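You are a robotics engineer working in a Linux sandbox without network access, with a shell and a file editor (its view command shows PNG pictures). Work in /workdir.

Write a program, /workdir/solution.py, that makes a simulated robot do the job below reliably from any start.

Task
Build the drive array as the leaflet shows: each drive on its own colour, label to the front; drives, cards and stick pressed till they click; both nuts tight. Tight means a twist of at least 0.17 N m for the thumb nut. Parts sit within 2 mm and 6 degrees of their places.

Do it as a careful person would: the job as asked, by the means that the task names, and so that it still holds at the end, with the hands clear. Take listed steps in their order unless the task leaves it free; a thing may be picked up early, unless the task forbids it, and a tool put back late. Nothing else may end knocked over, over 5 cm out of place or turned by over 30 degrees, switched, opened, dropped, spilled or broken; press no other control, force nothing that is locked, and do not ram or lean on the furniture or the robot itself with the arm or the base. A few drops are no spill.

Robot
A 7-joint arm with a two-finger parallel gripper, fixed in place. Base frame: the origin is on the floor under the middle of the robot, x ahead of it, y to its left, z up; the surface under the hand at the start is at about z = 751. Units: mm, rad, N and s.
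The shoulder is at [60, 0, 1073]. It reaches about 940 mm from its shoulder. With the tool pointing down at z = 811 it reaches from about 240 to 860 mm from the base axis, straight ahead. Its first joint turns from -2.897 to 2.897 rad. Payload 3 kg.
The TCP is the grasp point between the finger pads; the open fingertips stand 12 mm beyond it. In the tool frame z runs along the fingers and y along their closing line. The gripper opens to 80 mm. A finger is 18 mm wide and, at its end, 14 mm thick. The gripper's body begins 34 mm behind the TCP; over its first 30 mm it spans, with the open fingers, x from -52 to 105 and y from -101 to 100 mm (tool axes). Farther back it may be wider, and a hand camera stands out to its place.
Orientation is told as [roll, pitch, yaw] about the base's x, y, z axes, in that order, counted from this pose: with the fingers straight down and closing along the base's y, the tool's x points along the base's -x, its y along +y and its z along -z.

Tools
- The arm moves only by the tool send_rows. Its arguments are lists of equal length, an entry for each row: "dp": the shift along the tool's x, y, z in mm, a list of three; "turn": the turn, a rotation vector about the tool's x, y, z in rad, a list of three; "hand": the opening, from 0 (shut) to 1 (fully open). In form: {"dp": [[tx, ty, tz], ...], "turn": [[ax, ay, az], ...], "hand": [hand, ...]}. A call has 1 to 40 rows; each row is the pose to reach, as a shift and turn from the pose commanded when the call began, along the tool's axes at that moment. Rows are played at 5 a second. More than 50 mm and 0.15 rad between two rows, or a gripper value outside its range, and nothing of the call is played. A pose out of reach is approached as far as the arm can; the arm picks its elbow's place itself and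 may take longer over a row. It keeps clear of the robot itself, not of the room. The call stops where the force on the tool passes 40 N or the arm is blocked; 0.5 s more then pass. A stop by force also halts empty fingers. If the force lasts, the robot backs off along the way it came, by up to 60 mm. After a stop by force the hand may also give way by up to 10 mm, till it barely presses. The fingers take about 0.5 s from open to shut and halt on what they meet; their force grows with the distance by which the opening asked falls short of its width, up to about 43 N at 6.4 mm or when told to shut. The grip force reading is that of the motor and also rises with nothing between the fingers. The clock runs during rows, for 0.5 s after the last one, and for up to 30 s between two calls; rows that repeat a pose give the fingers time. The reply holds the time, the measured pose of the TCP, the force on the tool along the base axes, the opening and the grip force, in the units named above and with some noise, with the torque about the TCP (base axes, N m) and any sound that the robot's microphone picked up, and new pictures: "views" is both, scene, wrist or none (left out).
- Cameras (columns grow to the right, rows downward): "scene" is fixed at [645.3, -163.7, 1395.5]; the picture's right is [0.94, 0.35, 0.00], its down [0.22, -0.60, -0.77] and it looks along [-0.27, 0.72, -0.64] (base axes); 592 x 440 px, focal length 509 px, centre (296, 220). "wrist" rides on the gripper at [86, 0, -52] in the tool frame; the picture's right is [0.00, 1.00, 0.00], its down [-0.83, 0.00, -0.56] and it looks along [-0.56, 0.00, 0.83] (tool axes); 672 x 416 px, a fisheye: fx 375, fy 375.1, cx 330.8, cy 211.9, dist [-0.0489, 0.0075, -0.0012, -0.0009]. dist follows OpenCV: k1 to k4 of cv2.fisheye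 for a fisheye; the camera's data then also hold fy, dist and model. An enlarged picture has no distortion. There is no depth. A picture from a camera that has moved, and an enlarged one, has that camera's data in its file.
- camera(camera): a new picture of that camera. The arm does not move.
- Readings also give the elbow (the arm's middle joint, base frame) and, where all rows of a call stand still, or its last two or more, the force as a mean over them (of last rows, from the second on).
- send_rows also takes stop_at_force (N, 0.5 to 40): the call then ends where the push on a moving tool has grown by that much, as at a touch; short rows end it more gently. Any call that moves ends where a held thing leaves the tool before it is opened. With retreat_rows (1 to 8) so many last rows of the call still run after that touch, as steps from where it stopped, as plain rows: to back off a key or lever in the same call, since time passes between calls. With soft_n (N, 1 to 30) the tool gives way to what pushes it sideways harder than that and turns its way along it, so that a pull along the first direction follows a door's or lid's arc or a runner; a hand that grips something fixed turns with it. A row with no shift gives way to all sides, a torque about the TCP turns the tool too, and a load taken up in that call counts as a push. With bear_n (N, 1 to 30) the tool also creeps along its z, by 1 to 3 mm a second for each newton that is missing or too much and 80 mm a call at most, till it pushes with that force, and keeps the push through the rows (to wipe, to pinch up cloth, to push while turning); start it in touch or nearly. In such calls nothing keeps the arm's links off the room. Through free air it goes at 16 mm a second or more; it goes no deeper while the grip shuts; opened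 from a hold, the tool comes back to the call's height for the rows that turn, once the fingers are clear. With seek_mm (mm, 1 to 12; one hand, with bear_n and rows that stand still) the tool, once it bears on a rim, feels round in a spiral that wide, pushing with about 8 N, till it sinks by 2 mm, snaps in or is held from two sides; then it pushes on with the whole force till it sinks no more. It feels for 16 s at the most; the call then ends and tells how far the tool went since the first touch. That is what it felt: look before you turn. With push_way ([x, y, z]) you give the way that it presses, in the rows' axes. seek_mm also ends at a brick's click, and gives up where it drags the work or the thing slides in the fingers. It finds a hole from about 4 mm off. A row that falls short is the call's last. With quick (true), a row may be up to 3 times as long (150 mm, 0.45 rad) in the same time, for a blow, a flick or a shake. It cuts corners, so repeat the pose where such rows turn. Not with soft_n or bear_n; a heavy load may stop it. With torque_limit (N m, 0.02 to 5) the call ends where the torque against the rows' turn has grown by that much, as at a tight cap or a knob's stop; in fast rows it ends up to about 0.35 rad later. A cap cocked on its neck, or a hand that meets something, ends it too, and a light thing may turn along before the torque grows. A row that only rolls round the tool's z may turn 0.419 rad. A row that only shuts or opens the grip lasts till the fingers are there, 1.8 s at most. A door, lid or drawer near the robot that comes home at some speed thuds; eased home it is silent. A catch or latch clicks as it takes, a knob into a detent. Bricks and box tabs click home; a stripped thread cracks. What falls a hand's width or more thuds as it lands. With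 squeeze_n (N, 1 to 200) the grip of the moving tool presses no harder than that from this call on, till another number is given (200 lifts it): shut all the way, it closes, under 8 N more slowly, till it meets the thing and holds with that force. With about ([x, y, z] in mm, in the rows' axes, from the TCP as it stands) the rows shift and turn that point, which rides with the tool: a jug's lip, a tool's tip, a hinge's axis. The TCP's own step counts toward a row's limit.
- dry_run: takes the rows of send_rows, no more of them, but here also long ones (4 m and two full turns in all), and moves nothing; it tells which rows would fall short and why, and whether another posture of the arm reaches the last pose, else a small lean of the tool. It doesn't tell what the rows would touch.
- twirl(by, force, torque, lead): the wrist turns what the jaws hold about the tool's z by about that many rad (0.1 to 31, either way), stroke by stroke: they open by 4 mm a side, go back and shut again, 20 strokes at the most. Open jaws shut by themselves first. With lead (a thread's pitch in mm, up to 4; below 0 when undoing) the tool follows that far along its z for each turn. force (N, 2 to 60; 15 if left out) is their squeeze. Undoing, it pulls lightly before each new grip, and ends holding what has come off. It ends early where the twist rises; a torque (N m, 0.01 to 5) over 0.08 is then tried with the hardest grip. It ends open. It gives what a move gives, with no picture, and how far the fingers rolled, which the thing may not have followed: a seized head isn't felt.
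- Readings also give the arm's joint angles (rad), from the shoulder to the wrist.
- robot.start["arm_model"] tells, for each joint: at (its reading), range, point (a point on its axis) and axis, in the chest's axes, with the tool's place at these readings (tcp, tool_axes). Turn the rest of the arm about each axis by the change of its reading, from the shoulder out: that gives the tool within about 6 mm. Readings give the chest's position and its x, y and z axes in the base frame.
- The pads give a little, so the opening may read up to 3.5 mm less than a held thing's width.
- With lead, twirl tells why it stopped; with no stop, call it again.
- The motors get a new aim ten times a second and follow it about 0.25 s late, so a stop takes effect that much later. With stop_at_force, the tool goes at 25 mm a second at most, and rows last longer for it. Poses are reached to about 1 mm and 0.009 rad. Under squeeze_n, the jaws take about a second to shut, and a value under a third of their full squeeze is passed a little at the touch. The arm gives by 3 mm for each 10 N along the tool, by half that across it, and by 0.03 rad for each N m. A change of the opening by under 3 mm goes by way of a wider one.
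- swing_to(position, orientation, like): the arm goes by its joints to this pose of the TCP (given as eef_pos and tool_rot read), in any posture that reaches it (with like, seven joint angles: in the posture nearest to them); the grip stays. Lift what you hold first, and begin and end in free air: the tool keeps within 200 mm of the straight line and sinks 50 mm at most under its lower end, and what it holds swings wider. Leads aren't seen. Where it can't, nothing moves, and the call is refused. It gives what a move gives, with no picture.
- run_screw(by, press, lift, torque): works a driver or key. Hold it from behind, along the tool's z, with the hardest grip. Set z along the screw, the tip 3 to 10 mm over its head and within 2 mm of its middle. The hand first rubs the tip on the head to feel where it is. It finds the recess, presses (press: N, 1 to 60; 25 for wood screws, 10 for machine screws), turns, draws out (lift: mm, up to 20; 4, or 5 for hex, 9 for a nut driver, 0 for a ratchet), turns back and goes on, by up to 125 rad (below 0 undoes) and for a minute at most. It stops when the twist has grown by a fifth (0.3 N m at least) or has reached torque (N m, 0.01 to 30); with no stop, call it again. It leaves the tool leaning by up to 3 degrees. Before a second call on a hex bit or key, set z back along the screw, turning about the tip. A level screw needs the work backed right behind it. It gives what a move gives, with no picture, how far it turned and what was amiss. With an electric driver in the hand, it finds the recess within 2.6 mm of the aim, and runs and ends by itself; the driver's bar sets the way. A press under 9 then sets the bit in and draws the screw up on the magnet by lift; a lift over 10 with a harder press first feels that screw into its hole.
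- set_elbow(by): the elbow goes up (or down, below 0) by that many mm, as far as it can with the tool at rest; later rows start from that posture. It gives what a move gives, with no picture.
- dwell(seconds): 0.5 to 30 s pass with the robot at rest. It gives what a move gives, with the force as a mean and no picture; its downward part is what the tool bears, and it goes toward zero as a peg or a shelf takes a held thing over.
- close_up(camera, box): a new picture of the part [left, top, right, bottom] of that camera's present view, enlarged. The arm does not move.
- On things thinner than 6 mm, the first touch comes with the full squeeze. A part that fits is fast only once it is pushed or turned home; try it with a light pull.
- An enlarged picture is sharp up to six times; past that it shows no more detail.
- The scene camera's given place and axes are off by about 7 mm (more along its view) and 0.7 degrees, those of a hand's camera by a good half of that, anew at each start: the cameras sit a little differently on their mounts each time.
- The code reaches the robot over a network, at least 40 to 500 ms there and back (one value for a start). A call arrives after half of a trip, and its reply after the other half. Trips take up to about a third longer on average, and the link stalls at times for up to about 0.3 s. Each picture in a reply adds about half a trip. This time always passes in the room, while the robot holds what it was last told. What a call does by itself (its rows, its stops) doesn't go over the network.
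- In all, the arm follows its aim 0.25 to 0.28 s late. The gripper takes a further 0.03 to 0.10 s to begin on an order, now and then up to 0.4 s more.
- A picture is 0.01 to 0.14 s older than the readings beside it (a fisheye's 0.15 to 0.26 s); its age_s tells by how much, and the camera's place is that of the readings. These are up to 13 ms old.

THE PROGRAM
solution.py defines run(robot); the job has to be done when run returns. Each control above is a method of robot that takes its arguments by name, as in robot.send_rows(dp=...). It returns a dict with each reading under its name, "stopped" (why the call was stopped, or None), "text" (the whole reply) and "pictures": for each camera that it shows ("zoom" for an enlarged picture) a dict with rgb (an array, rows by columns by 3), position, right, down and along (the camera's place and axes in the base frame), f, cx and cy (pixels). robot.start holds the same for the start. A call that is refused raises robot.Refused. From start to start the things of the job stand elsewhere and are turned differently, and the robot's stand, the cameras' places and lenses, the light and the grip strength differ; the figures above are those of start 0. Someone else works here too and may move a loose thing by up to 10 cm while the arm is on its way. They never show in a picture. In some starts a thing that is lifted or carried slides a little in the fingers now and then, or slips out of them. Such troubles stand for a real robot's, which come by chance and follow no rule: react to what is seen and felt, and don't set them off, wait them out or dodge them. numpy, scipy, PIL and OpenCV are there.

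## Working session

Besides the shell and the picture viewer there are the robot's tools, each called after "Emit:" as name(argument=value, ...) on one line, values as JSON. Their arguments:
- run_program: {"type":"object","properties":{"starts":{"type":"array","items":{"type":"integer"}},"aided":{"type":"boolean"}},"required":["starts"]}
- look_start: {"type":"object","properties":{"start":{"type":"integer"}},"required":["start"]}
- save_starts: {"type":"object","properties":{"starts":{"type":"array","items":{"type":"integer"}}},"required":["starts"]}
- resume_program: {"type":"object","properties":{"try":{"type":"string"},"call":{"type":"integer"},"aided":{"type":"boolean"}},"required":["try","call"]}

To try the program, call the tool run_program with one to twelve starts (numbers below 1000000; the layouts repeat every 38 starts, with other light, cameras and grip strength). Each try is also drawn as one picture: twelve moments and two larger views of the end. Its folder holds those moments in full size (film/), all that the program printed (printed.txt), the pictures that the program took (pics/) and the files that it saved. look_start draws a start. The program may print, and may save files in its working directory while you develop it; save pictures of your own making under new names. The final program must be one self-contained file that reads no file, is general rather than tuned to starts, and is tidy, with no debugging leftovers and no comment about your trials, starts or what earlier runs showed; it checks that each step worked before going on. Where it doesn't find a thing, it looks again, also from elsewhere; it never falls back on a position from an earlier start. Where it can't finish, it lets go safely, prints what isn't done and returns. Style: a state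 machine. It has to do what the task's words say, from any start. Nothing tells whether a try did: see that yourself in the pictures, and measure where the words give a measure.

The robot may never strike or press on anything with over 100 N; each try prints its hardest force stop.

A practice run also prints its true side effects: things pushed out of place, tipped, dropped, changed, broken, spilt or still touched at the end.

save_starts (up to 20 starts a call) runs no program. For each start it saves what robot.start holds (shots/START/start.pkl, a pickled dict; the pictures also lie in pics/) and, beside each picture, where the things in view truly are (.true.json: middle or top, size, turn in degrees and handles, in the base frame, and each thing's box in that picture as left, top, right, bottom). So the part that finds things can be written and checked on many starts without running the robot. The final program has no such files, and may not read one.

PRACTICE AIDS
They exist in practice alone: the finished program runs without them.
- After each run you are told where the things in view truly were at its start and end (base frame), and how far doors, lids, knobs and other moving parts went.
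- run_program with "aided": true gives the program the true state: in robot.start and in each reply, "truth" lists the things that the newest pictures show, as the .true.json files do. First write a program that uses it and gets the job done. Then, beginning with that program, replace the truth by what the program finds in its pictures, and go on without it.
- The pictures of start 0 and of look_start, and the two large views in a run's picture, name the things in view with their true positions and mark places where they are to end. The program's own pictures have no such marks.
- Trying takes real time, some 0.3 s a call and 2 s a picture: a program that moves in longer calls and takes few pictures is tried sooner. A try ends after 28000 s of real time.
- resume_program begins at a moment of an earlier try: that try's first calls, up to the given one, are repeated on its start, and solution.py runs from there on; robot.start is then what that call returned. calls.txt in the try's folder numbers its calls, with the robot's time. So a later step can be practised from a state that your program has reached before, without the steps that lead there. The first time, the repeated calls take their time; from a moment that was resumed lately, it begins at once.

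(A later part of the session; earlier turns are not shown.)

```bash
cd /workdir && wc -l src/* && cat build.sh dev.sh && cat src/10_head.py src/20_models.py
```

```text
    95 src/10_head.py
   243 src/20_models.py
   243 src/30_vision.py
   227 src/35_finder.py
   221 src/40_arm.py
   146 src/50_room.py
   390 src/55_parts.py
   461 src/60_sight.py
   496 src/70_job.py
  2522 total
#!/bin/bash
# build.sh [dev tail]
cd /workdir; cat src/*.py > core.py; cat core.py $1 > solution.py
#!/bin/bash
# dev.sh [run_folder call] ["only list"]
cd /workdir; ./build.sh devtail.py
if [ -n "$1" ] && [ "$1" != "-" ]; then echo "RESUME=('/workdir/runs/$1',$2)" >> solution.py; fi
if [ -n "$3" ]; then echo "ONLY=$3" >> solution.py; fi
python3 -c "import ast;ast.parse(open('solution.py').read())"
python3 clash.py
"""Builds the drive array that the leaflet shows.

Every part is found by fitting the edges of its model to pictures of the hand camera, which is
first calibrated on the chassis.  A grip is chosen that is free at the part's stand and at its
seat, the part is measured again in the fingers, and it is set in by feel.  A state machine
(class Job) takes the parts in the leaflet's order and checks every step before the next.

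Units are mm, rad and N.  Poses are 4x4 matrices in the base frame.  A part's own frame has its
origin in the middle of its foot, with z up.
"""
import functools
import itertools
from collections import namedtuple

import cv2
import numpy as np
from scipy.optimize import least_squares
from scipy.spatial.transform import Rotation

UP = np.array([0.0, 0.0, 1.0])
TOOL_DOWN = np.diag([-1.0, 1.0, -1.0])


# ----------------------------------------------------------------------------- geometry

def rot(vector):
    return cv2.Rodrigues(np.asarray(vector, float))[0]


def rotvec(R):
    return Rotation.from_matrix(R).as_rotvec()


def frame(position=(0, 0, 0), R=np.eye(3)):
    T = np.eye(4)
    T[:3, :3], T[:3, 3] = R, position
    return T


def flat(x=0.0, y=0.0, z=0.0, yaw=0.0):
    return frame((x, y, z), rot(UP * yaw))


def inverse(T):
    return frame(-T[:3, :3].T @ T[:3, 3], T[:3, :3].T)


def apply(T, points):
    return np.asarray(points, float) @ T[:3, :3].T + T[:3, 3]


def placed(poses, points):
    """Points, for each of many poses."""
    return points @ np.swapaxes(poses[..., :3, :3], -1, -2) + poses[..., None, :3, 3]


def shifted(T, by):
    return frame(T[:3, 3] + by, T[:3, :3])


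def raised(T, by):
    return shifted(T, UP * by)


def yaw_of(T):
    return np.arctan2(T[1, 0], T[0, 0])


def lean_of(T):
    return np.arccos(min(1.0, abs(T[2, 2])))


def upright(T):
    return T[2, 2] > 0.85


def angle_between(A, B):
    return np.linalg.norm(rotvec(A[:3, :3].T @ B[:3, :3]))


def distance(A, B):
    return np.linalg.norm(A[:3, 3] - B[:3, 3])


def unit(v):
    return v / (np.linalg.norm(v, axis=-1, keepdims=True) + 1e-12)


def wrapped(angle, period=2 * np.pi):
    return (angle + period / 2) % period - period / 2


def spaced(low, high, step):
    return np.linspace(low, high, max(2, int(np.ceil((high - low) / step)) + 1))


# ----------------------------------------------------------------------------- models

class Solid:
    """An upright block; `corner` rounds its upright edges and `bevel` its level ones."""

    def __init__(self, sx, sy, z0, z1, x=0.0, y=0.0, corner=0.0, bevel=0.0):
        self.middle = np.array([x, y, (z0 + z1) / 2])
        self.half = np.array([sx, sy, z1 - z0]) / 2
        self.corner, self.bevel = corner, bevel

    def vertices(self):
        rings = []
        for a in np.linspace(0, np.pi / 2, 4 if self.bevel else 1):
            inset, rise = self.bevel * (1 - np.cos(a)), self.half[2] - self.bevel * (1 - np.sin(a))
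            sx, sy = 2 * (self.half[:2] - inset)
            rings += [rounded(sx, sy, z, corner=max(0.0, self.corner - inset)) for z in (-rise, rise)]
        return np.vstack(rings) + self.middle

    def gap(self, points):
        """Distance of points from the block, below zero inside it."""
        d = np.abs(points - self.middle) - self.half
        d2 = d[..., :2] + self.corner
        side = np.linalg.norm(np.maximum(d2, 0), axis=-1) + np.minimum(d2.max(-1), 0) - self.corner
        d = np.stack([side, d[..., 2]], -1)
        return np.linalg.norm(np.maximum(d, 0), axis=-1) + np.minimum(d.max(-1), 0)

    def hides(self, eye, points, margin):
        """Whether the block, grown by margin, lies between the eye and each point."""
        half = self.half + margin
        if margin < 0:
            half = half - 0.45 * self.bevel - np.array([0.3, 0.3, 0]) * self.corner
        way = points - eye
        way = np.where(np.abs(way) < 1e-9, 1e-9, way)
        a, b = (self.middle - half - eye) / way, (self.middle + half - eye) / way
        enter, leave = np.minimum(a, b).max(-1), np.maximum(a, b).min(-1)
        return (enter < leave) & (enter < 1) & (leave > 0)


def disc(diameter, z0, z1, x=0.0, y=0.0, bevel=0.0):
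    return Solid(diameter, diameter, z0, z1, x, y, diameter / 2, bevel)


def rounded(sx, sy, z, x=0.0, y=0.0, corner=0.0):
    """The corners of a level rectangle, rounded if asked."""
    points = []
    steps = np.linspace(0, np.pi / 2, 1 if corner == 0 else 4 if corner < 5 else 9)
    for k, (u, v) in enumerate(((1, 1), (-1, 1), (-1, -1), (1, -1))):
        for a in steps + k * np.pi / 2:
            points.append([x + u * (sx / 2 - corner) + corner * np.cos(a),
                           y + v * (sy / 2 - corner) + corner * np.sin(a), z])
    return np.array(points)


def circle(diameter, z, x=0.0, y=0.0):
    a = np.arange(16) * np.pi / 8
    r = diameter / 2 * 1.013
    return np.c_[x + r * np.cos(a), y + r * np.sin(a), np.full(16, z)]


def loop(points, normal=UP):
    """Edges (start, end, normals of the two faces beside it) round a flat figure."""
    return [(a, b, normal, normal) for a, b in zip(points, np.roll(points, -1, 0))]


def block_edges(solid):
    edges, axes = [], np.eye(3)
    for k, u, v in itertools.product(range(3), (-1, 1), (-1, 1)):
        n1, n2 = u * axes[(k + 1) % 3], v * axes[(k + 2) % 3]
        mid = solid.middle + (n1 + n2) * solid.half
        edges.append((mid - axes[k] * solid.half, mid + axes[k] * solid.half, n1, n2))
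    return edges


def cut(starts, ends, step):
    """Cuts segments into pieces: their middles, their spans and the segments they stem from."""
    length = np.linalg.norm(ends - starts, axis=1)
    count = np.where(length > 0.25, np.ceil(length / step), 0).astype(int)
    source = np.repeat(np.arange(len(starts)), count)
    place = np.arange(len(source)) - np.repeat(np.cumsum(count) - count, count) + 0.5
    span = (ends - starts)[source] / count[source, None]
    return starts[source] + span * place[:, None], span, source


class Model:
    """solids: what takes up room; edges: sharp lines; curved: solids seen by their outline."""

    def __init__(self, solids, edges=(), curved=(), step=5.0):
        self.solids, self.step = list(solids), step
        self.curved = [s.vertices() for s in curved]
        self.corners = np.vstack([s.vertices() for s in solids])
        self.height = self.corners[:, 2].max()
        self.middle = UP * self.height / 2
        self.radius = np.linalg.norm(self.corners - self.middle, axis=1).max()
        edges = np.array(edges, float).reshape(-1, 4, 3)
        self.points, self.spans, source = cut(edges[:, 0], edges[:, 1], step)
        self.normals = edges[source, 2:]

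    def seen_edges(self, eye):
        """Middles and spans of the edge pieces that an eye in the model's frame can see."""
        facing = np.einsum('nkj,nj->nk', self.normals, unit(eye - self.points)).max(1) > 0.03
        points, spans = [self.points[facing]], [self.spans[facing]]
        for vertices in self.curved:
            along = unit(vertices.mean(0) - eye)
            side = unit(np.cross(along, [0.3, 0.5, 0.1]))
            v = (vertices - eye) @ np.array([side, np.cross(along, side), along]).T
            hull = vertices[cv2.convexHull(np.float32(v[:, :2] / v[:, 2:] * 1e3), returnPoints=False)[:, 0]]
            p, s, _ = cut(hull, np.roll(hull, -1, 0), self.step)
            points.append(p)
            spans.append(s)
        points, spans = np.vstack(points), np.vstack(spans)
        hidden = np.any([s.hides(eye, points, -0.25) for s in self.solids], axis=0)
        return points[~hidden], spans[~hidden]


class Group:
    """Several (model, pose) pairs, seen as one model."""
    step = 5.0

    def __init__(self, members):
        self.members = members
        self.corners = np.vstack([apply(pose, model.corners) for model, pose in members])
        self.middle = self.corners.mean(0)
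        self.radius = np.linalg.norm(self.corners - self.middle, axis=1).max()

    def seen_edges(self, eye):
        seen = []
        for model, pose in self.members:
            points, spans = model.seen_edges(apply(inverse(pose), eye))
            points = apply(pose, points)
            hidden = hidden_by([(m.solids, T) for m, T in self.members if T is not pose], eye, points)
            seen.append((points[~hidden], spans[~hidden] @ pose[:3, :3].T))
        return tuple(np.vstack(v) for v in zip(*seen))


def hidden_by(screens, eye, points):
    """Which points the (solids, pose) pairs hide from the eye."""
    hidden = np.zeros(points.shape[:-1], bool)
    for solids, pose in screens:
        back = inverse(pose)
        origin, local = apply(back, eye), apply(back, points)
        for solid in solids:
            hidden |= solid.hides(origin, local, 0.6)
    return hidden


TABLE, MAT, TABLE_END = 752.0, np.array([820.0, 400.0]), 417.0
LEAFLET, LEAFLET_UP = (420.0, 297.0), np.array([0, -0.5, 0.866])
BOARD, POST_X, POST_TOP = 14.0, 43.2, 148.0
NUT_PITCH, THREAD = 1.0, 5.8
BAYS = {'red': -36.0, 'yellow': -12.0, 'green': 12.0, 'blue': 36.0}


def chassis_model():
    sockets = [(8.1, 74.3, 19.1, -108, 24), (8.7, 77.1, 22.1, -72, 0), (17.1, 9.4, 25.4, 95, -48)]
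    frames = [(22.4, 38.8, 22, -107.3, -37.6), (29.8, 64.8, 24, 79.5, 14.5), (10.8, 64.8, 24, 110.4, 14.5),
              (23.8, 99, 18, -40.8, 0), (23.8, 99, 18, 40.8, 0)]
    pads = [(53.9, 12.9, 20, 0, y) for y in BAYS.values()]
    solids = [Solid(250, 132, 0, BOARD - 0.5)] + [disc(6, BOARD, POST_TOP, x) for x in (-POST_X, POST_X)]
    solids += [Solid(sx, sy, BOARD, z, x, y) for sx, sy, z, x, y in sockets + frames + pads]
    edges = [e for figure in sockets + pads for e in loop(rounded(*figure))]
    edges += [e for y in BAYS.values() for e in loop(rounded(44, 2.9, 20.1, 0, y))]
    return Model(solids, edges, solids[1:3], step=7)


def comb_model():
    """The origin lies under the hole, and the teeth point along +x; the grooves flare at the top."""
    back, tip, ahead = -7.7, 12.3, np.array([1.0, 0, 0])
    body = Solid(tip - back, 96, 0, 60, (tip + back) / 2)
    edges = [e for e in block_edges(body) if e[0][2] != e[1][2]]
    for floor, half, z, normal in ((5.5, 7.55, 60, UP), (7.8, 5.2, 0, -UP)):
        grooves = [p for y in BAYS.values() for p in ((tip, y - half), (floor, y - half), (floor, y + half), (tip, y + half))]
        figure = np.array([(x, y, z) for x, y in [(back, -48), (tip, -48), *grooves, (tip, 48), (back, 48)]])
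        edges += [(a, b, normal, unit(np.cross(b - a, UP))) for a, b, _, _ in loop(figure)] + loop(circle(7.2, z), normal)
    for y, side in itertools.product(BAYS.values(), (1, -1)):
        knee = (tip, y + 5.2 * side, 53.3)
        edges += [(knee, end, ahead, ahead) for end in ((tip, y + 5.2 * side, 0), (tip, y + 7.55 * side, 60))]
    return Model([body], edges)


def memory_model():
    """Either side has a gold strip and four chips."""
    board = Solid(1.4, 68, 0, 30)
    edges = block_edges(board)
    for normal in np.array([(1.0, 0, 0), (-1.0, 0, 0)]):
        edges.append((0.7 * normal + (0, -34, 5.4), 0.7 * normal + (0, 34, 5.4), normal, normal))
        for y in (-24, -8, 8, 24):
            edges += loop(np.roll(rounded(11, 11.7, 0, y, 17.15), 1, axis=1) + 1.9 * normal, normal)
    return Model([board, Solid(3.8, 59, 11.3, 23)], edges)


def card_model():
    """The heat sink is on the -x side."""
    board, tab, sink = Solid(1.6, 91.7, 8, 64), Solid(1.6, 70, 0, 8), Solid(8.2, 32, 19, 45, -4.9)
    fins = [(np.array([-9, y, 19]), np.array([-9, y, 45]), [-1, 0, 0], [0, np.sign(y), 0]) for y in (-16, 16)]
    return Model([board, tab, sink], block_edges(board) + fins)


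def drive_model():
    """The label is on the -y side."""
    body, cap = Solid(69.4, 9.2, 0, 100), Solid(69.8, 9.6, 100, 110, corner=1.9, bevel=0.8)
    return Model([body, cap], [e for e in block_edges(body) if min(e[0][2], e[1][2]) < 99], [cap])


def plate_model():
    sheet, handle = Solid(106, 99.4, 0, 4), Solid(14, 60, 4, 20, corner=2, bevel=1)
    holes = [e for x in (-POST_X, POST_X) for e in loop(circle(7.5, 4, x))]
    return Model([sheet, handle], loop(rounded(106, 99.4, 4)) + holes, [handle], step=7)


def leaflet_model():
    """The sheet's outline; the origin is in the middle of its foot, and its face looks along +y."""
    x, top = LEAFLET[0] / 2, LEAFLET[1] * LEAFLET_UP
    figure = np.array([(-x, 0, 0), (x, 0, 0), top + (x, 0, 0), top - (x, 0, 0)])
    return Model([Solid(2 * x, 1, -2, -1)], loop(figure, np.cross(LEAFLET_UP, (1, 0, 0))), step=12)


def block_model(*size):
    body = Solid(*size)
    return Model([body], block_edges(body))


def curved_model(solids, edges=()):
    return Model(solids, edges, solids, step=3)


MODELS = {
    'mat': Model([Solid(*MAT, -1, 0)], loop(rounded(*MAT, 0)), step=15),
    'leaflet': leaflet_model(),
    'chassis': chassis_model(),
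    'battery': curved_model([Solid(17.8, 33.5, 0, 42, corner=3.6, bevel=1)], loop(rounded(11.5, 26.5, 41.8, corner=2))),
    'memory': memory_model(),
    'card': card_model(),
    'filter': block_model(6, 59.7, 0, 60),
    'stick': curved_model([Solid(18, 8, 12, 48.2, corner=2.8, bevel=2.5), Solid(12, 4.5, 0, 12.5)]),
    'fan': block_model(24.8, 59.7, 0, 60),
    'comb': comb_model(),
    'sleeve': curved_model([disc(15, 0, 57)], loop(circle(14.4, 57)) + loop(circle(7, 57))),
    'drive': drive_model(),
    'plate': plate_model(),
    'nut': curved_model([disc(24, 10, 20), disc(13, 0, 10)], loop(circle(6.5, 20))),
}
```

```bash
cd /workdir && cat src/70_job.py | head -520
```

```text
# ----------------------------------------------------------------------------- the job

# How a part was felt to sit: not yet home; down at its seat; clicked, pressed or screwed home.
LOOSELY, DOWN, FIRMLY = range(3)


class Job:
    """The state machine: each state is a method that returns the next one's name.

    part: the one in work; held: its pose in the tool's axes; goal: where it is taken to;
    target: the tool's pose when it is there; proud: how far above its seat it was left; sits: how it was felt to.
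    """
    PATIENCE, TORQUES = 12, (0.25, 0.25, 0.25, 0.25, 0.24, 0.23, 0.22, 0.21)

    def __init__(self, robot):
        self.arm = Arm(robot)
        self.scene = Scene(self.arm)
        self.state, self.setbacks = 'orient', 0
        self.part = self.plan = self.held = self.origin = self.goal = self.target = None
        self.proud, self.tare, self.sits, self.stalled = 0.0, 0.0, LOOSELY, False

    def step(self):
        try:
            self.state = getattr(self, self.state)()
        except Trouble as trouble:
            why, self.state = trouble.args
            print(f'{self.part.name if self.part else "chassis"}: {why}')
            self.setbacks += 1
            if self.setbacks > self.PATIENCE:
                self.state = 'give_up'

    # ------------------------------------------------------------------------- taking stock

    def orient(self):
        arm, scene = self.arm, self.scene
        if self.setbacks:
            arm.swing(flat(yaw=-0.1 * self.setbacks) @ arm.home @ flat(yaw=0.7 * (-1) ** self.setbacks))
        if not (scene.orient({camera: scene.eyes.picture(camera) for camera in ('wrist', 'scene')})
                and scene.calibrate_hand_camera()):
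            scene.room = None
            raise Trouble('it was not found', 'orient')
        return 'survey'

    def survey(self):
        scene = self.scene
        scene.sweep()
        scene.measure_mat()
        scene.take_stock()
        if any(part.pose is None for part in scene.parts) and scene.surveys < 3:
            return 'survey'
        scene.travel(self.arm.home)
        if not scene.calibrate_scene_camera():
            raise Trouble('the scene camera does not show it', 'orient')
        scene.measure_leaflet()
        self.setbacks = 0
        return 'choose'

    def search(self):
        scene = self.scene
        self.clear_hand()
        scene.sweep()
        scene.refit_chassis(scene.pictures)
        scene.take_stock()
        for part in scene.parts:
            if part.pose is None:
                scene.guess(part)
        return 'choose'

    def choose(self):
        waiting = [part for part in self.scene.parts if not part.done]
        if not waiting:
            return 'finish'
        due = [part for part in waiting if part.step == waiting[0].step]
        if len(due) == 2 and all(part.pose is not None for part in due):
            cost = self.scene.cost_of_order(*due)
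            if cost > 2 and self.scene.cost_of_order(*due[::-1]) < cost - 0.1:
                due.reverse()
        self.part = min(due, key=lambda part: (not part.strayed, part.pose is not None))
        if self.part.pose is None:
            raise Trouble('it was not found', 'search')
        return 'locate'

    def over_seat(self, pose, within):
        """Whether the part, at that pose, is in or above a free seat, to within so many mm; that is then the goal."""
        part, chassis = self.part, self.scene.chassis
        for seat in self.scene.free_seats(part):
            if gap_between(part.model, raised(pose, (seat - pose)[2, 3]), seat) < within:
                self.goal, self.proud, self.sits = seat, np.clip((pose - seat)[2, 3], 0, part.entry), LOOSELY
                part.seat = inverse(chassis) @ seat
                return True
        return False

    # ------------------------------------------------------------------------- taking a part

    def make_plan(self):
        """Plans the part's way; returns the tool's pose for taking it, or the present one if there is none."""
        self.scene.room.allow_for(self.part.model, self.part.pose)
        self.plan = self.scene.planner(self.part).plan(self.part.pose, self.scene.free_seats(self.part))
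        return self.plan.start @ self.plan.grip.hold if np.isfinite(self.plan.cost) else self.arm.aim

    def clearing(self, tool):
        """How far the hand has to rise from that pose to be above the part."""
        return apply(self.part.pose, self.part.model.corners)[:, 2].max() - apply(tool, HAND_CORNERS)[:, 2].min()

    def locate(self):
        part, scene = self.part, self.scene
        self.clear_hand()
        if part.strayed:
            scene.study(part)
            if self.over_seat(part.pose, 3):
                return 'check'
        pictures = [scene.look_at(part, self.make_plan())]
        found = scene.fit_loose(part, pictures, part.pose, 5)
        if found.quality < 0.75:
            found = max(found, scene.fit_loose(part, pictures, part.pose, 14), key=lambda f: f.quality)
        if found.quality < 0.45:
            raise Trouble('it is not where it was', 'search')
        part.pose = found.pose
        scene.settle_facing(part, pictures)
        for slant in (0.35, 0.5, 0.65):
            if part.kind in FACES and part.facing < 0.7:
                scene.look_at_face(part, slant)

        tool = self.make_plan()
        if np.isinf(self.plan.cost):
            part.lose()
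            raise Trouble('the hand has no room for it', 'search')
        if scene.room.margin(tool)[1] < 10:
            self.arm.set_grip(self.plan.openings[0])
        scene.travel(raised(tool, scene.free_height(part, tool, self.arm.grip, self.clearing(tool) + 25)))
        pictures.append(scene.close_picture(part, part.pose))
        found = scene.fit_loose(part, pictures, part.pose, 2)
        if scene.fit_loose(part, pictures[1:], found.pose, 1).quality < 0.4:
            raise Trouble('it is not where it was', 'search')
        self.plan = self.plan._replace(start=found.pose @ inverse(part.pose) @ self.plan.start)
        part.pose = found.pose
        return 'pick'

    def grasp_pose(self):
        """The planned grip; on a standing part the fingers close level, so that they do not lever it."""
        start, hold = self.plan.start, self.plan.grip.hold
        plumb = upright(start) and not self.scene.in_holder(start) and lean_of(start) < 0.07
        R = ((levelled(start, 0) if plumb else start) @ hold)[:3, :3]
        if upright(start):
            R = rot(np.cross(R[:, 1], unit(R[:, 1] * [1, 1, 0]))) @ R
        return frame(apply(start @ hold, PAD) - R @ PAD, R)

    def draw_round(self):
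        """Shuts the fingers lightly on a part that lies aslant between them, and draws it off the wall as it turns."""
        arm, plan, tool = self.arm, self.plan, self.arm.aim
        for slant in np.linspace(plan.turn, 0, 7):
            pose = spun(plan.start, apply(tool, PAD), -slant)
            arm.grip = min(arm.grip, plan.grip.width / np.cos(slant) + 20 * abs(np.tan(slant)))
            arm.rows([shifted(tool, self.scene.room.off_wall(self.part.model, pose))] * 3, squeeze_n=5)
        arm.grip = 0.0
        arm.rest(5)
        if np.linalg.norm(arm.force) > 6:
            arm.grip = plan.openings[0]
        arm.rest(5, squeeze_n=200)

    def pick(self):
        part, arm, grip, tool = self.part, self.arm, self.plan.grip, self.grasp_pose()
        arm.set_grip(self.plan.openings[0])
        self.tare, above = arm.weigh(), self.clearing(tool)
        foot, way = apply(part.pose, part.model.corners)[:, 2].min(), unit(UP - tool[2, 1] * tool[:3, 1])
        scraping = apply(tool, TIPS)[:, 2].min() < foot + 1
        if not arm.lower(tool, PAD, (above + 14, above + 6, 8, 3, -1.5) if scraping else (above + 14, above + 6, 8, 0), way=way):
            if arm.pose[2, 3] - tool[2, 3] > 2.5 or apply(arm.pose, TIPS)[:, 2].min() > foot + 3:
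                part.strayed = True
                raise Trouble('the fingers met something beside it', 'locate')
        error = inverse(arm.pose) @ tool
        if self.plan.turn:
            self.draw_round()
        else:
            arm.set_grip(0)
        if not max(grip.width - 4.5, arm.SHUT) < arm.opening < grip.width + 1.5 + 25 * abs(self.plan.turn):
            arm.set_grip(self.plan.openings[0])
            part.strayed = True
            raise Trouble('the fingers did not close on it', 'locate')
        self.held = frame(error[:3, 3] * [1, 0, 1], rot(rotvec(error[:3, :3]) * [0, 1, 0])) @ inverse(grip.hold)
        self.origin, self.stalled, arm.holding, part.pose = self.plan.start, False, True, None
        return 'lift'

    def lift(self):
        """Lifts the part a little; sets it back if it is stuck, or if it has slid and can be taken afresh."""
        part, arm, taken_at = self.part, self.arm, self.arm.aim
        if not arm.feel(raised(taken_at, 22), 10) or arm.weigh() - self.tare > part.weight + 1:
            arm.feel(taken_at, 5, 2)
            part.strayed = part.last is not None
            self.let_go(self.origin, self.plan.openings[0])
            raise Trouble('it did not come free of its holder', 'locate')
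        seen = self.scene.fit_held(part, self.held, self.scene.held_pictures(part, self.held), [0])
        slide = (arm.pose @ self.held - arm.pose @ seen.pose)[2, 3]
        if seen.slid and slide > (13 if self.scene.in_holder(self.origin) else 5) and self.setbacks < 3:
            arm.feel(taken_at, 3, 1)
            if abs((arm.pose @ seen.pose - self.origin)[2, 3]) < 3:
                self.let_go(self.origin, self.plan.openings[0])
                raise Trouble('it slid in the fingers', 'locate')
        return 'carry'

    def outline(self):
        """Corners of the hand and its load, which may have slid a little."""
        load = apply(self.held, self.part.model.corners)
        return np.vstack([hand_corners(self.arm.opening), load, load - 10 * self.held[:3, 2]])

    def carry(self):
        scene, outline = self.scene, self.outline()
        scene.travel(scene.showing_pose(self.part, self.held, self.plan.end @ inverse(self.held), outline), outline)
        return 'examine'

    def follow_chassis(self):
        before = self.scene.chassis
        self.scene.refit_chassis([self.scene.eyes.picture('scene', padded(MODELS['chassis'], before, 100))])
        if self.plan.seated:
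            self.plan = self.plan._replace(end=self.scene.chassis @ inverse(before) @ self.plan.end)

    def plan_onward(self, seats):
        return self.scene.planner(self.part, [self.plan.grip._replace(hold=inverse(self.held))]).onward(seats)

    def examine(self):
        """Measures how the part lies in the fingers, and plans anew if it has slid."""
        part, scene = self.part, self.scene
        pictures, pivots = scene.held_pictures(part, self.held), [0, 0.14, -0.14]
        if self.stalled:
            self.follow_chassis()
            pivots += [0.28, -0.28]
        elif part.kind not in SWAYING:
            scene.refine_scene_camera(part, self.held, pictures)
        seen = scene.fit_held(part, self.held, pictures, pivots)
        if seen.slid or (seen.sure and (self.stalled or part.kind in SWAYING)):
            self.held = seen.pose
            plan = self.plan_onward(scene.free_seats(part) if self.plan.seated else [])
            if np.isfinite(plan.cost):
                self.plan = plan
        self.goal = self.plan.end
        if not self.plan.seated:
            return 'park'
        seat = min(scene.free_seats(part), key=lambda T: gap_between(part.model, T, self.goal))
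        part.seat, self.proud = inverse(scene.chassis) @ seat, self.goal[2, 3] - seat[2, 3]
        return 'align'

    def let_go(self, pose, opening):
        """Opens the fingers, leaving the part at that pose, and draws them up from it."""
        arm = self.arm
        arm.set_grip(opening)
        self.held, self.part.pose = None, pose
        way = self.scene.free_height(self.part, arm.aim, arm.grip, self.clearing(arm.aim) + 8)
        if not arm.feel(raised(arm.aim, way), 5, 8):
            raise Trouble('the fingers caught on something', 'recover')

    def clear_hand(self):
        self.scene.rise()
        self.arm.grip = 80.0

    def set_down(self, goal):
        arm, scene, tool = self.arm, self.scene, goal @ inverse(self.held)
        scene.travel(raised(tool, scene.free_height(self.part, tool, arm.opening, 30)), self.outline())
        if arm.lower(tool, self.held[:3, 3], (14, 6), 3):
            arm.feel(raised(arm.aim, -14), 3, 1)
        self.let_go(goal, max(self.plan.openings[1], arm.opening + 6))

    def park(self):
        """Stands the part on the mat, to take it with another grip."""
        self.part.parked, self.part.strayed = self.part.parked + 1, not upright(self.origin) or bool(self.plan.turn)
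        self.set_down(self.goal)
        if self.part.parked > 5:
            raise Trouble('no grip takes it to its seat', 'locate')
        return 'locate'

    # ------------------------------------------------------------------------- setting a part in

    def align(self):
        part, scene, arm = self.part, self.scene, self.arm
        tool, outline = scene.chassis @ part.seat @ inverse(self.held), self.outline()
        scene.travel(raised(tool, scene.free_height(part, tool, arm.opening, part.entry + 22)), outline)
        if not scene.check_chassis(part.seat[:3, 3], [(part.model, arm.pose @ self.held)]):
            scene.travel(arm.home, outline)
            self.follow_chassis()
            raise Trouble('the chassis is not where it was', 'carry')
        self.goal = scene.chassis @ part.seat
        self.target = self.goal @ inverse(self.held)
        return 'insert'

    def height_left(self):
        """How far the foot of the held part, or else the fingertips, have still to go down."""
        point = TIP if self.held is None else self.held[:3, 3]
        return apply(self.arm.pose - self.target, point)[2]

    def sink(self, level, force, step=1):
        """Feels down to that height over the seat; tells whether it got there."""
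        arm = self.arm
        if arm.feel(raised(arm.aim, level - self.height_left()), force, step) and self.height_left() > level + 1.5:
            arm.feel(raised(arm.aim, level - self.height_left()), max(force - arm.force[2], 2), step)
        return self.height_left() < level + 1.5

    def slide_in(self, bottom, force):
        """Feels the part down to that height over its seat, seeking its way where it catches."""
        arm = self.arm
        while self.height_left() > bottom + 1.5 and not arm.clicked:
            left = self.height_left()
            push = 3 if self.part.kind == 'comb' and left > self.part.entry - 20 else force
            if 14 < left < self.part.entry - 14:
                arm.rest(3)
                arm.aim = shifted(arm.aim, np.round(0.12 * arm.force * [1, 1, 0]))
                free = self.sink(max(left - 20, 10, bottom), push, 3)
            else:
                free = self.sink(max(left - 20, bottom), push)
            left = self.height_left()
            if not free and left > bottom + 1.5:
                arm.seek(min(push, 10), 4)
                if self.height_left() > left - 1.5:
                    return False
        return True

    def find_grooves(self):
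        """Taps a drive down lightly, here and to either side, till its foot is between the combs' teeth."""
        arm, over = self.arm, self.arm.aim
        for offset in (0, 4, -4, 8, -8):
            arm.rows([shifted(over, offset * self.goal[:3, 1])] * 2)
            if self.sink(self.part.entry - 10, 4):
                arm.feel(raised(over, -23), 8, 2)
                return True
            arm.feel(raised(arm.aim, (over - arm.aim)[2, 3]), 4)
        return False

    def push_home(self, force):
        """Sets the part in and presses it down; tells whether it was felt or heard to be home."""
        part, arm = self.part, self.arm
        if not self.slide_in(min(part.entry - 4, 9) if part.click else 0, force):
            return False
        if not arm.clicked:
            self.sink(-7, 16 if part.click else force)
        if part.click and not arm.clicked and self.height_left() > -2:
            self.sink(-12, 30)
        return -2.5 < self.height_left() < (2.5 if arm.clicked else 1.7)

    def safe_force(self):
        """The push that neither turns the part in the fingers nor jams it on the posts."""
        lever = np.linalg.norm(apply(inverse(self.held), PAD)[:2])
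        return float(np.clip(300 / (lever + 12), 5, 6 if self.part.kind in ON_POSTS else 16))

    def insert(self):
        part, arm = self.part, self.arm
        arm.clicked, self.sits, bottom = False, LOOSELY, THREAD if part.kind == 'nut' else self.proud
        if part.click and self.safe_force() < 10:
            bottom = max(bottom, part.early)
        arm.lower(self.target, self.held[:3, 3], part.entry + np.array([14, 8, 3]))
        if self.height_left() > part.entry + 6 or (part.kind == 'drive' and not self.find_grooves()):
            entered = False
        elif bottom > 1:
            entered = self.slide_in(bottom + (part.kind == 'nut'), self.safe_force())
        else:
            entered = self.push_home(self.safe_force())
            self.sits = FIRMLY if entered and arm.clicked else DOWN if entered and not part.click else LOOSELY
        left = self.height_left()
        if part.kind == 'nut':
            entered &= left > THREAD - 2
        else:
            entered |= arm.clicked or -2.5 < left < min(part.entry / 2, 3.5)
        if not entered and (arm.feel(raised(arm.aim, 12), 4, 2) or left > part.entry - 3):
            self.stalled = True
            raise Trouble('it does not go in', 'carry')
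        return 'release'

    def release(self):
        self.proud = max(self.height_left(), 0.0)
        self.let_go(self.goal, self.plan.openings[1])
        return 'check'

    def check(self):
        """Looks whether the part is down in its seat."""
        part, scene, heights = self.part, self.scene, np.arange(0, self.proud + 10, 3)
        self.clear_hand()
        fits = scene.fit_seated(part, self.goal, heights)
        if self.sits == LOOSELY and max(map(evidence, fits)) < 4:
            part.pose = self.goal
            scene.look_at(part, self.arm.aim)
            scene.check_chassis(part.seat[:3, 3], [])
            self.goal = scene.chassis @ part.seat
            fits = scene.fit_seated(part, self.goal, heights)
        best = max(fits, key=lambda f: f.quality)
        self.proud = best.pose[2, 3] - self.goal[2, 3]
        if self.sits == FIRMLY:
            home = self.proud < 2 or best.quality < max(fits[0].quality + 0.25, 0.6)
        elif self.sits == DOWN:
            home = self.proud < 1.5 or best.quality < 0.6
        else:
            home = self.proud < 1.5 and best.quality > 0.6 and not part.click and part.kind != 'nut'
        if home:
            part.done, part.pose, self.setbacks = True, self.goal, 0
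            return 'choose'
        if best.quality < 0.35:
            part.pose, part.last, part.strayed = self.goal, self.goal, True
            raise Trouble('it is not at its seat', 'locate')
        part.pose = best.pose
        if self.sits == FIRMLY:
            raise Trouble('it is not down in its seat', 'tighten' if part.kind == 'nut' else 'locate')
        return 'tighten' if part.kind == 'nut' else 'press'

    def press(self):
        """Presses the part home with the tips of the shut fingers."""
        part, scene, arm = self.part, self.scene, self.arm
        planner = scene.planner(part, presses_of(part.kind)) if presses_of(part.kind) else None
        costs = planner.costs + planner.choose([self.goal], {0: 0}).cost if planner else np.array([np.inf])
        if np.isinf(costs.min()) or self.proud > 14:
            raise Trouble('it is not down in its seat', 'locate')
        self.target = self.goal @ planner.holds[costs.argmin()]
        arm.set_grip(0)
        scene.travel(raised(self.target, scene.free_height(part, self.target, 0, self.proud + 20)))
        arm.clicked = False
        arm.lower(self.target, TIP, self.proud + np.array([12, 6]))
        if not self.push_home(10):
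            raise Trouble('it cannot be pressed home', 'locate')
        self.proud, self.sits = 0.0, FIRMLY
        return 'check'

    def screw_down(self, seat, proud):
        """Twirls the nut that stands so far above its seat till it is tight; tells whether it is."""
        arm, scene = self.arm, self.scene
        tools = np.array([frame(seat[:3, 3] + UP * (19 + proud), turn[:3, :3] @ TOOL_DOWN) for turn in self.part.twins])
        tool = tools[np.abs(arm.chain.solve(tools).joints[:, 5] + 1.8).argmin()]
        scene.travel(raised(tool, 45))
        arm.set_grip(34)
        heights = (24, 16, 6, 0)
        for torque in self.TORQUES:
            if not arm.lower(tool, PAD, heights):
                break
            stop = arm.twirl(4 * np.pi, torque)
            if stop:
                arm.set_grip(36)
                return 'twist' in stop
            turn = flat(*seat[:2, 3], arm.pose[2, 3], yaw_of(arm.pose @ frame(R=TOOL_DOWN)))
            tool, heights = turn @ frame(R=TOOL_DOWN), (5, 0)
        return False

    def tighten(self):
        self.sits = FIRMLY if self.screw_down(self.goal, self.proud) else LOOSELY
        if self.sits == LOOSELY:
            raise Trouble('it has not come tight', 'check')
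        return 'check'

    # ------------------------------------------------------------------------- mishaps and the end

    def trace(self):
        """Where to look for a part that the fingers no longer hold: at its seat, where it stood, or all over."""
        part, pose, self.held = self.part, self.arm.pose @ self.held, None
        if self.over_seat(pose, 10):
            return 'check'
        part.pose, part.last, part.strayed = self.origin if distance(pose, self.origin) < 40 else None, pose, True
        return 'search' if part.pose is None else 'locate'

    def lost(self):
        arm = self.arm
        arm.rest(5)
        arm.holding = self.stalled = arm.opening > arm.SHUT
        return 'carry' if arm.holding else self.trace()

    def recover(self):
        """The arm has met something; it draws up, and leaves what it holds if that is stuck."""
        arm, state = self.arm, 'search' if self.part else 'orient'
        if self.held is not None:
            self.stalled = True
            if arm.feel(raised(arm.aim, 20), 8, 2):
                return 'carry'
            arm.set_grip(self.plan.openings[1])
            state = self.trace()
        arm.rows(line(arm.aim, raised(arm.aim, 40), 4), soft_n=2)
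        return state

    def finish(self):
        """Tries the first nut again, since the second one draws the plate down too."""
        self.part = next(p for p in self.scene.parts if p.kind == 'nut' and p is not self.part)
        if not self.screw_down(self.part.pose, 0.0):
            raise Trouble('it has not come tight', 'finish')
        self.scene.travel(self.arm.home)
        print('The drive array is built.')
        return 'end'

    def give_up(self):
        try:
            if self.held is not None:
                plan = self.plan_onward([])
                self.set_down(plan.end if np.isfinite(plan.cost) else self.origin)
            if self.scene.room:
                self.scene.rise()
        except Trouble as trouble:
            print(trouble.args[0])
        print('Not done:', ', '.join(p.name for p in self.scene.parts if not p.done) or 'the last try of the nuts')
        return 'end'


def run(robot):
    job = Job(robot)
    while job.state != 'end':
        job.step()
```

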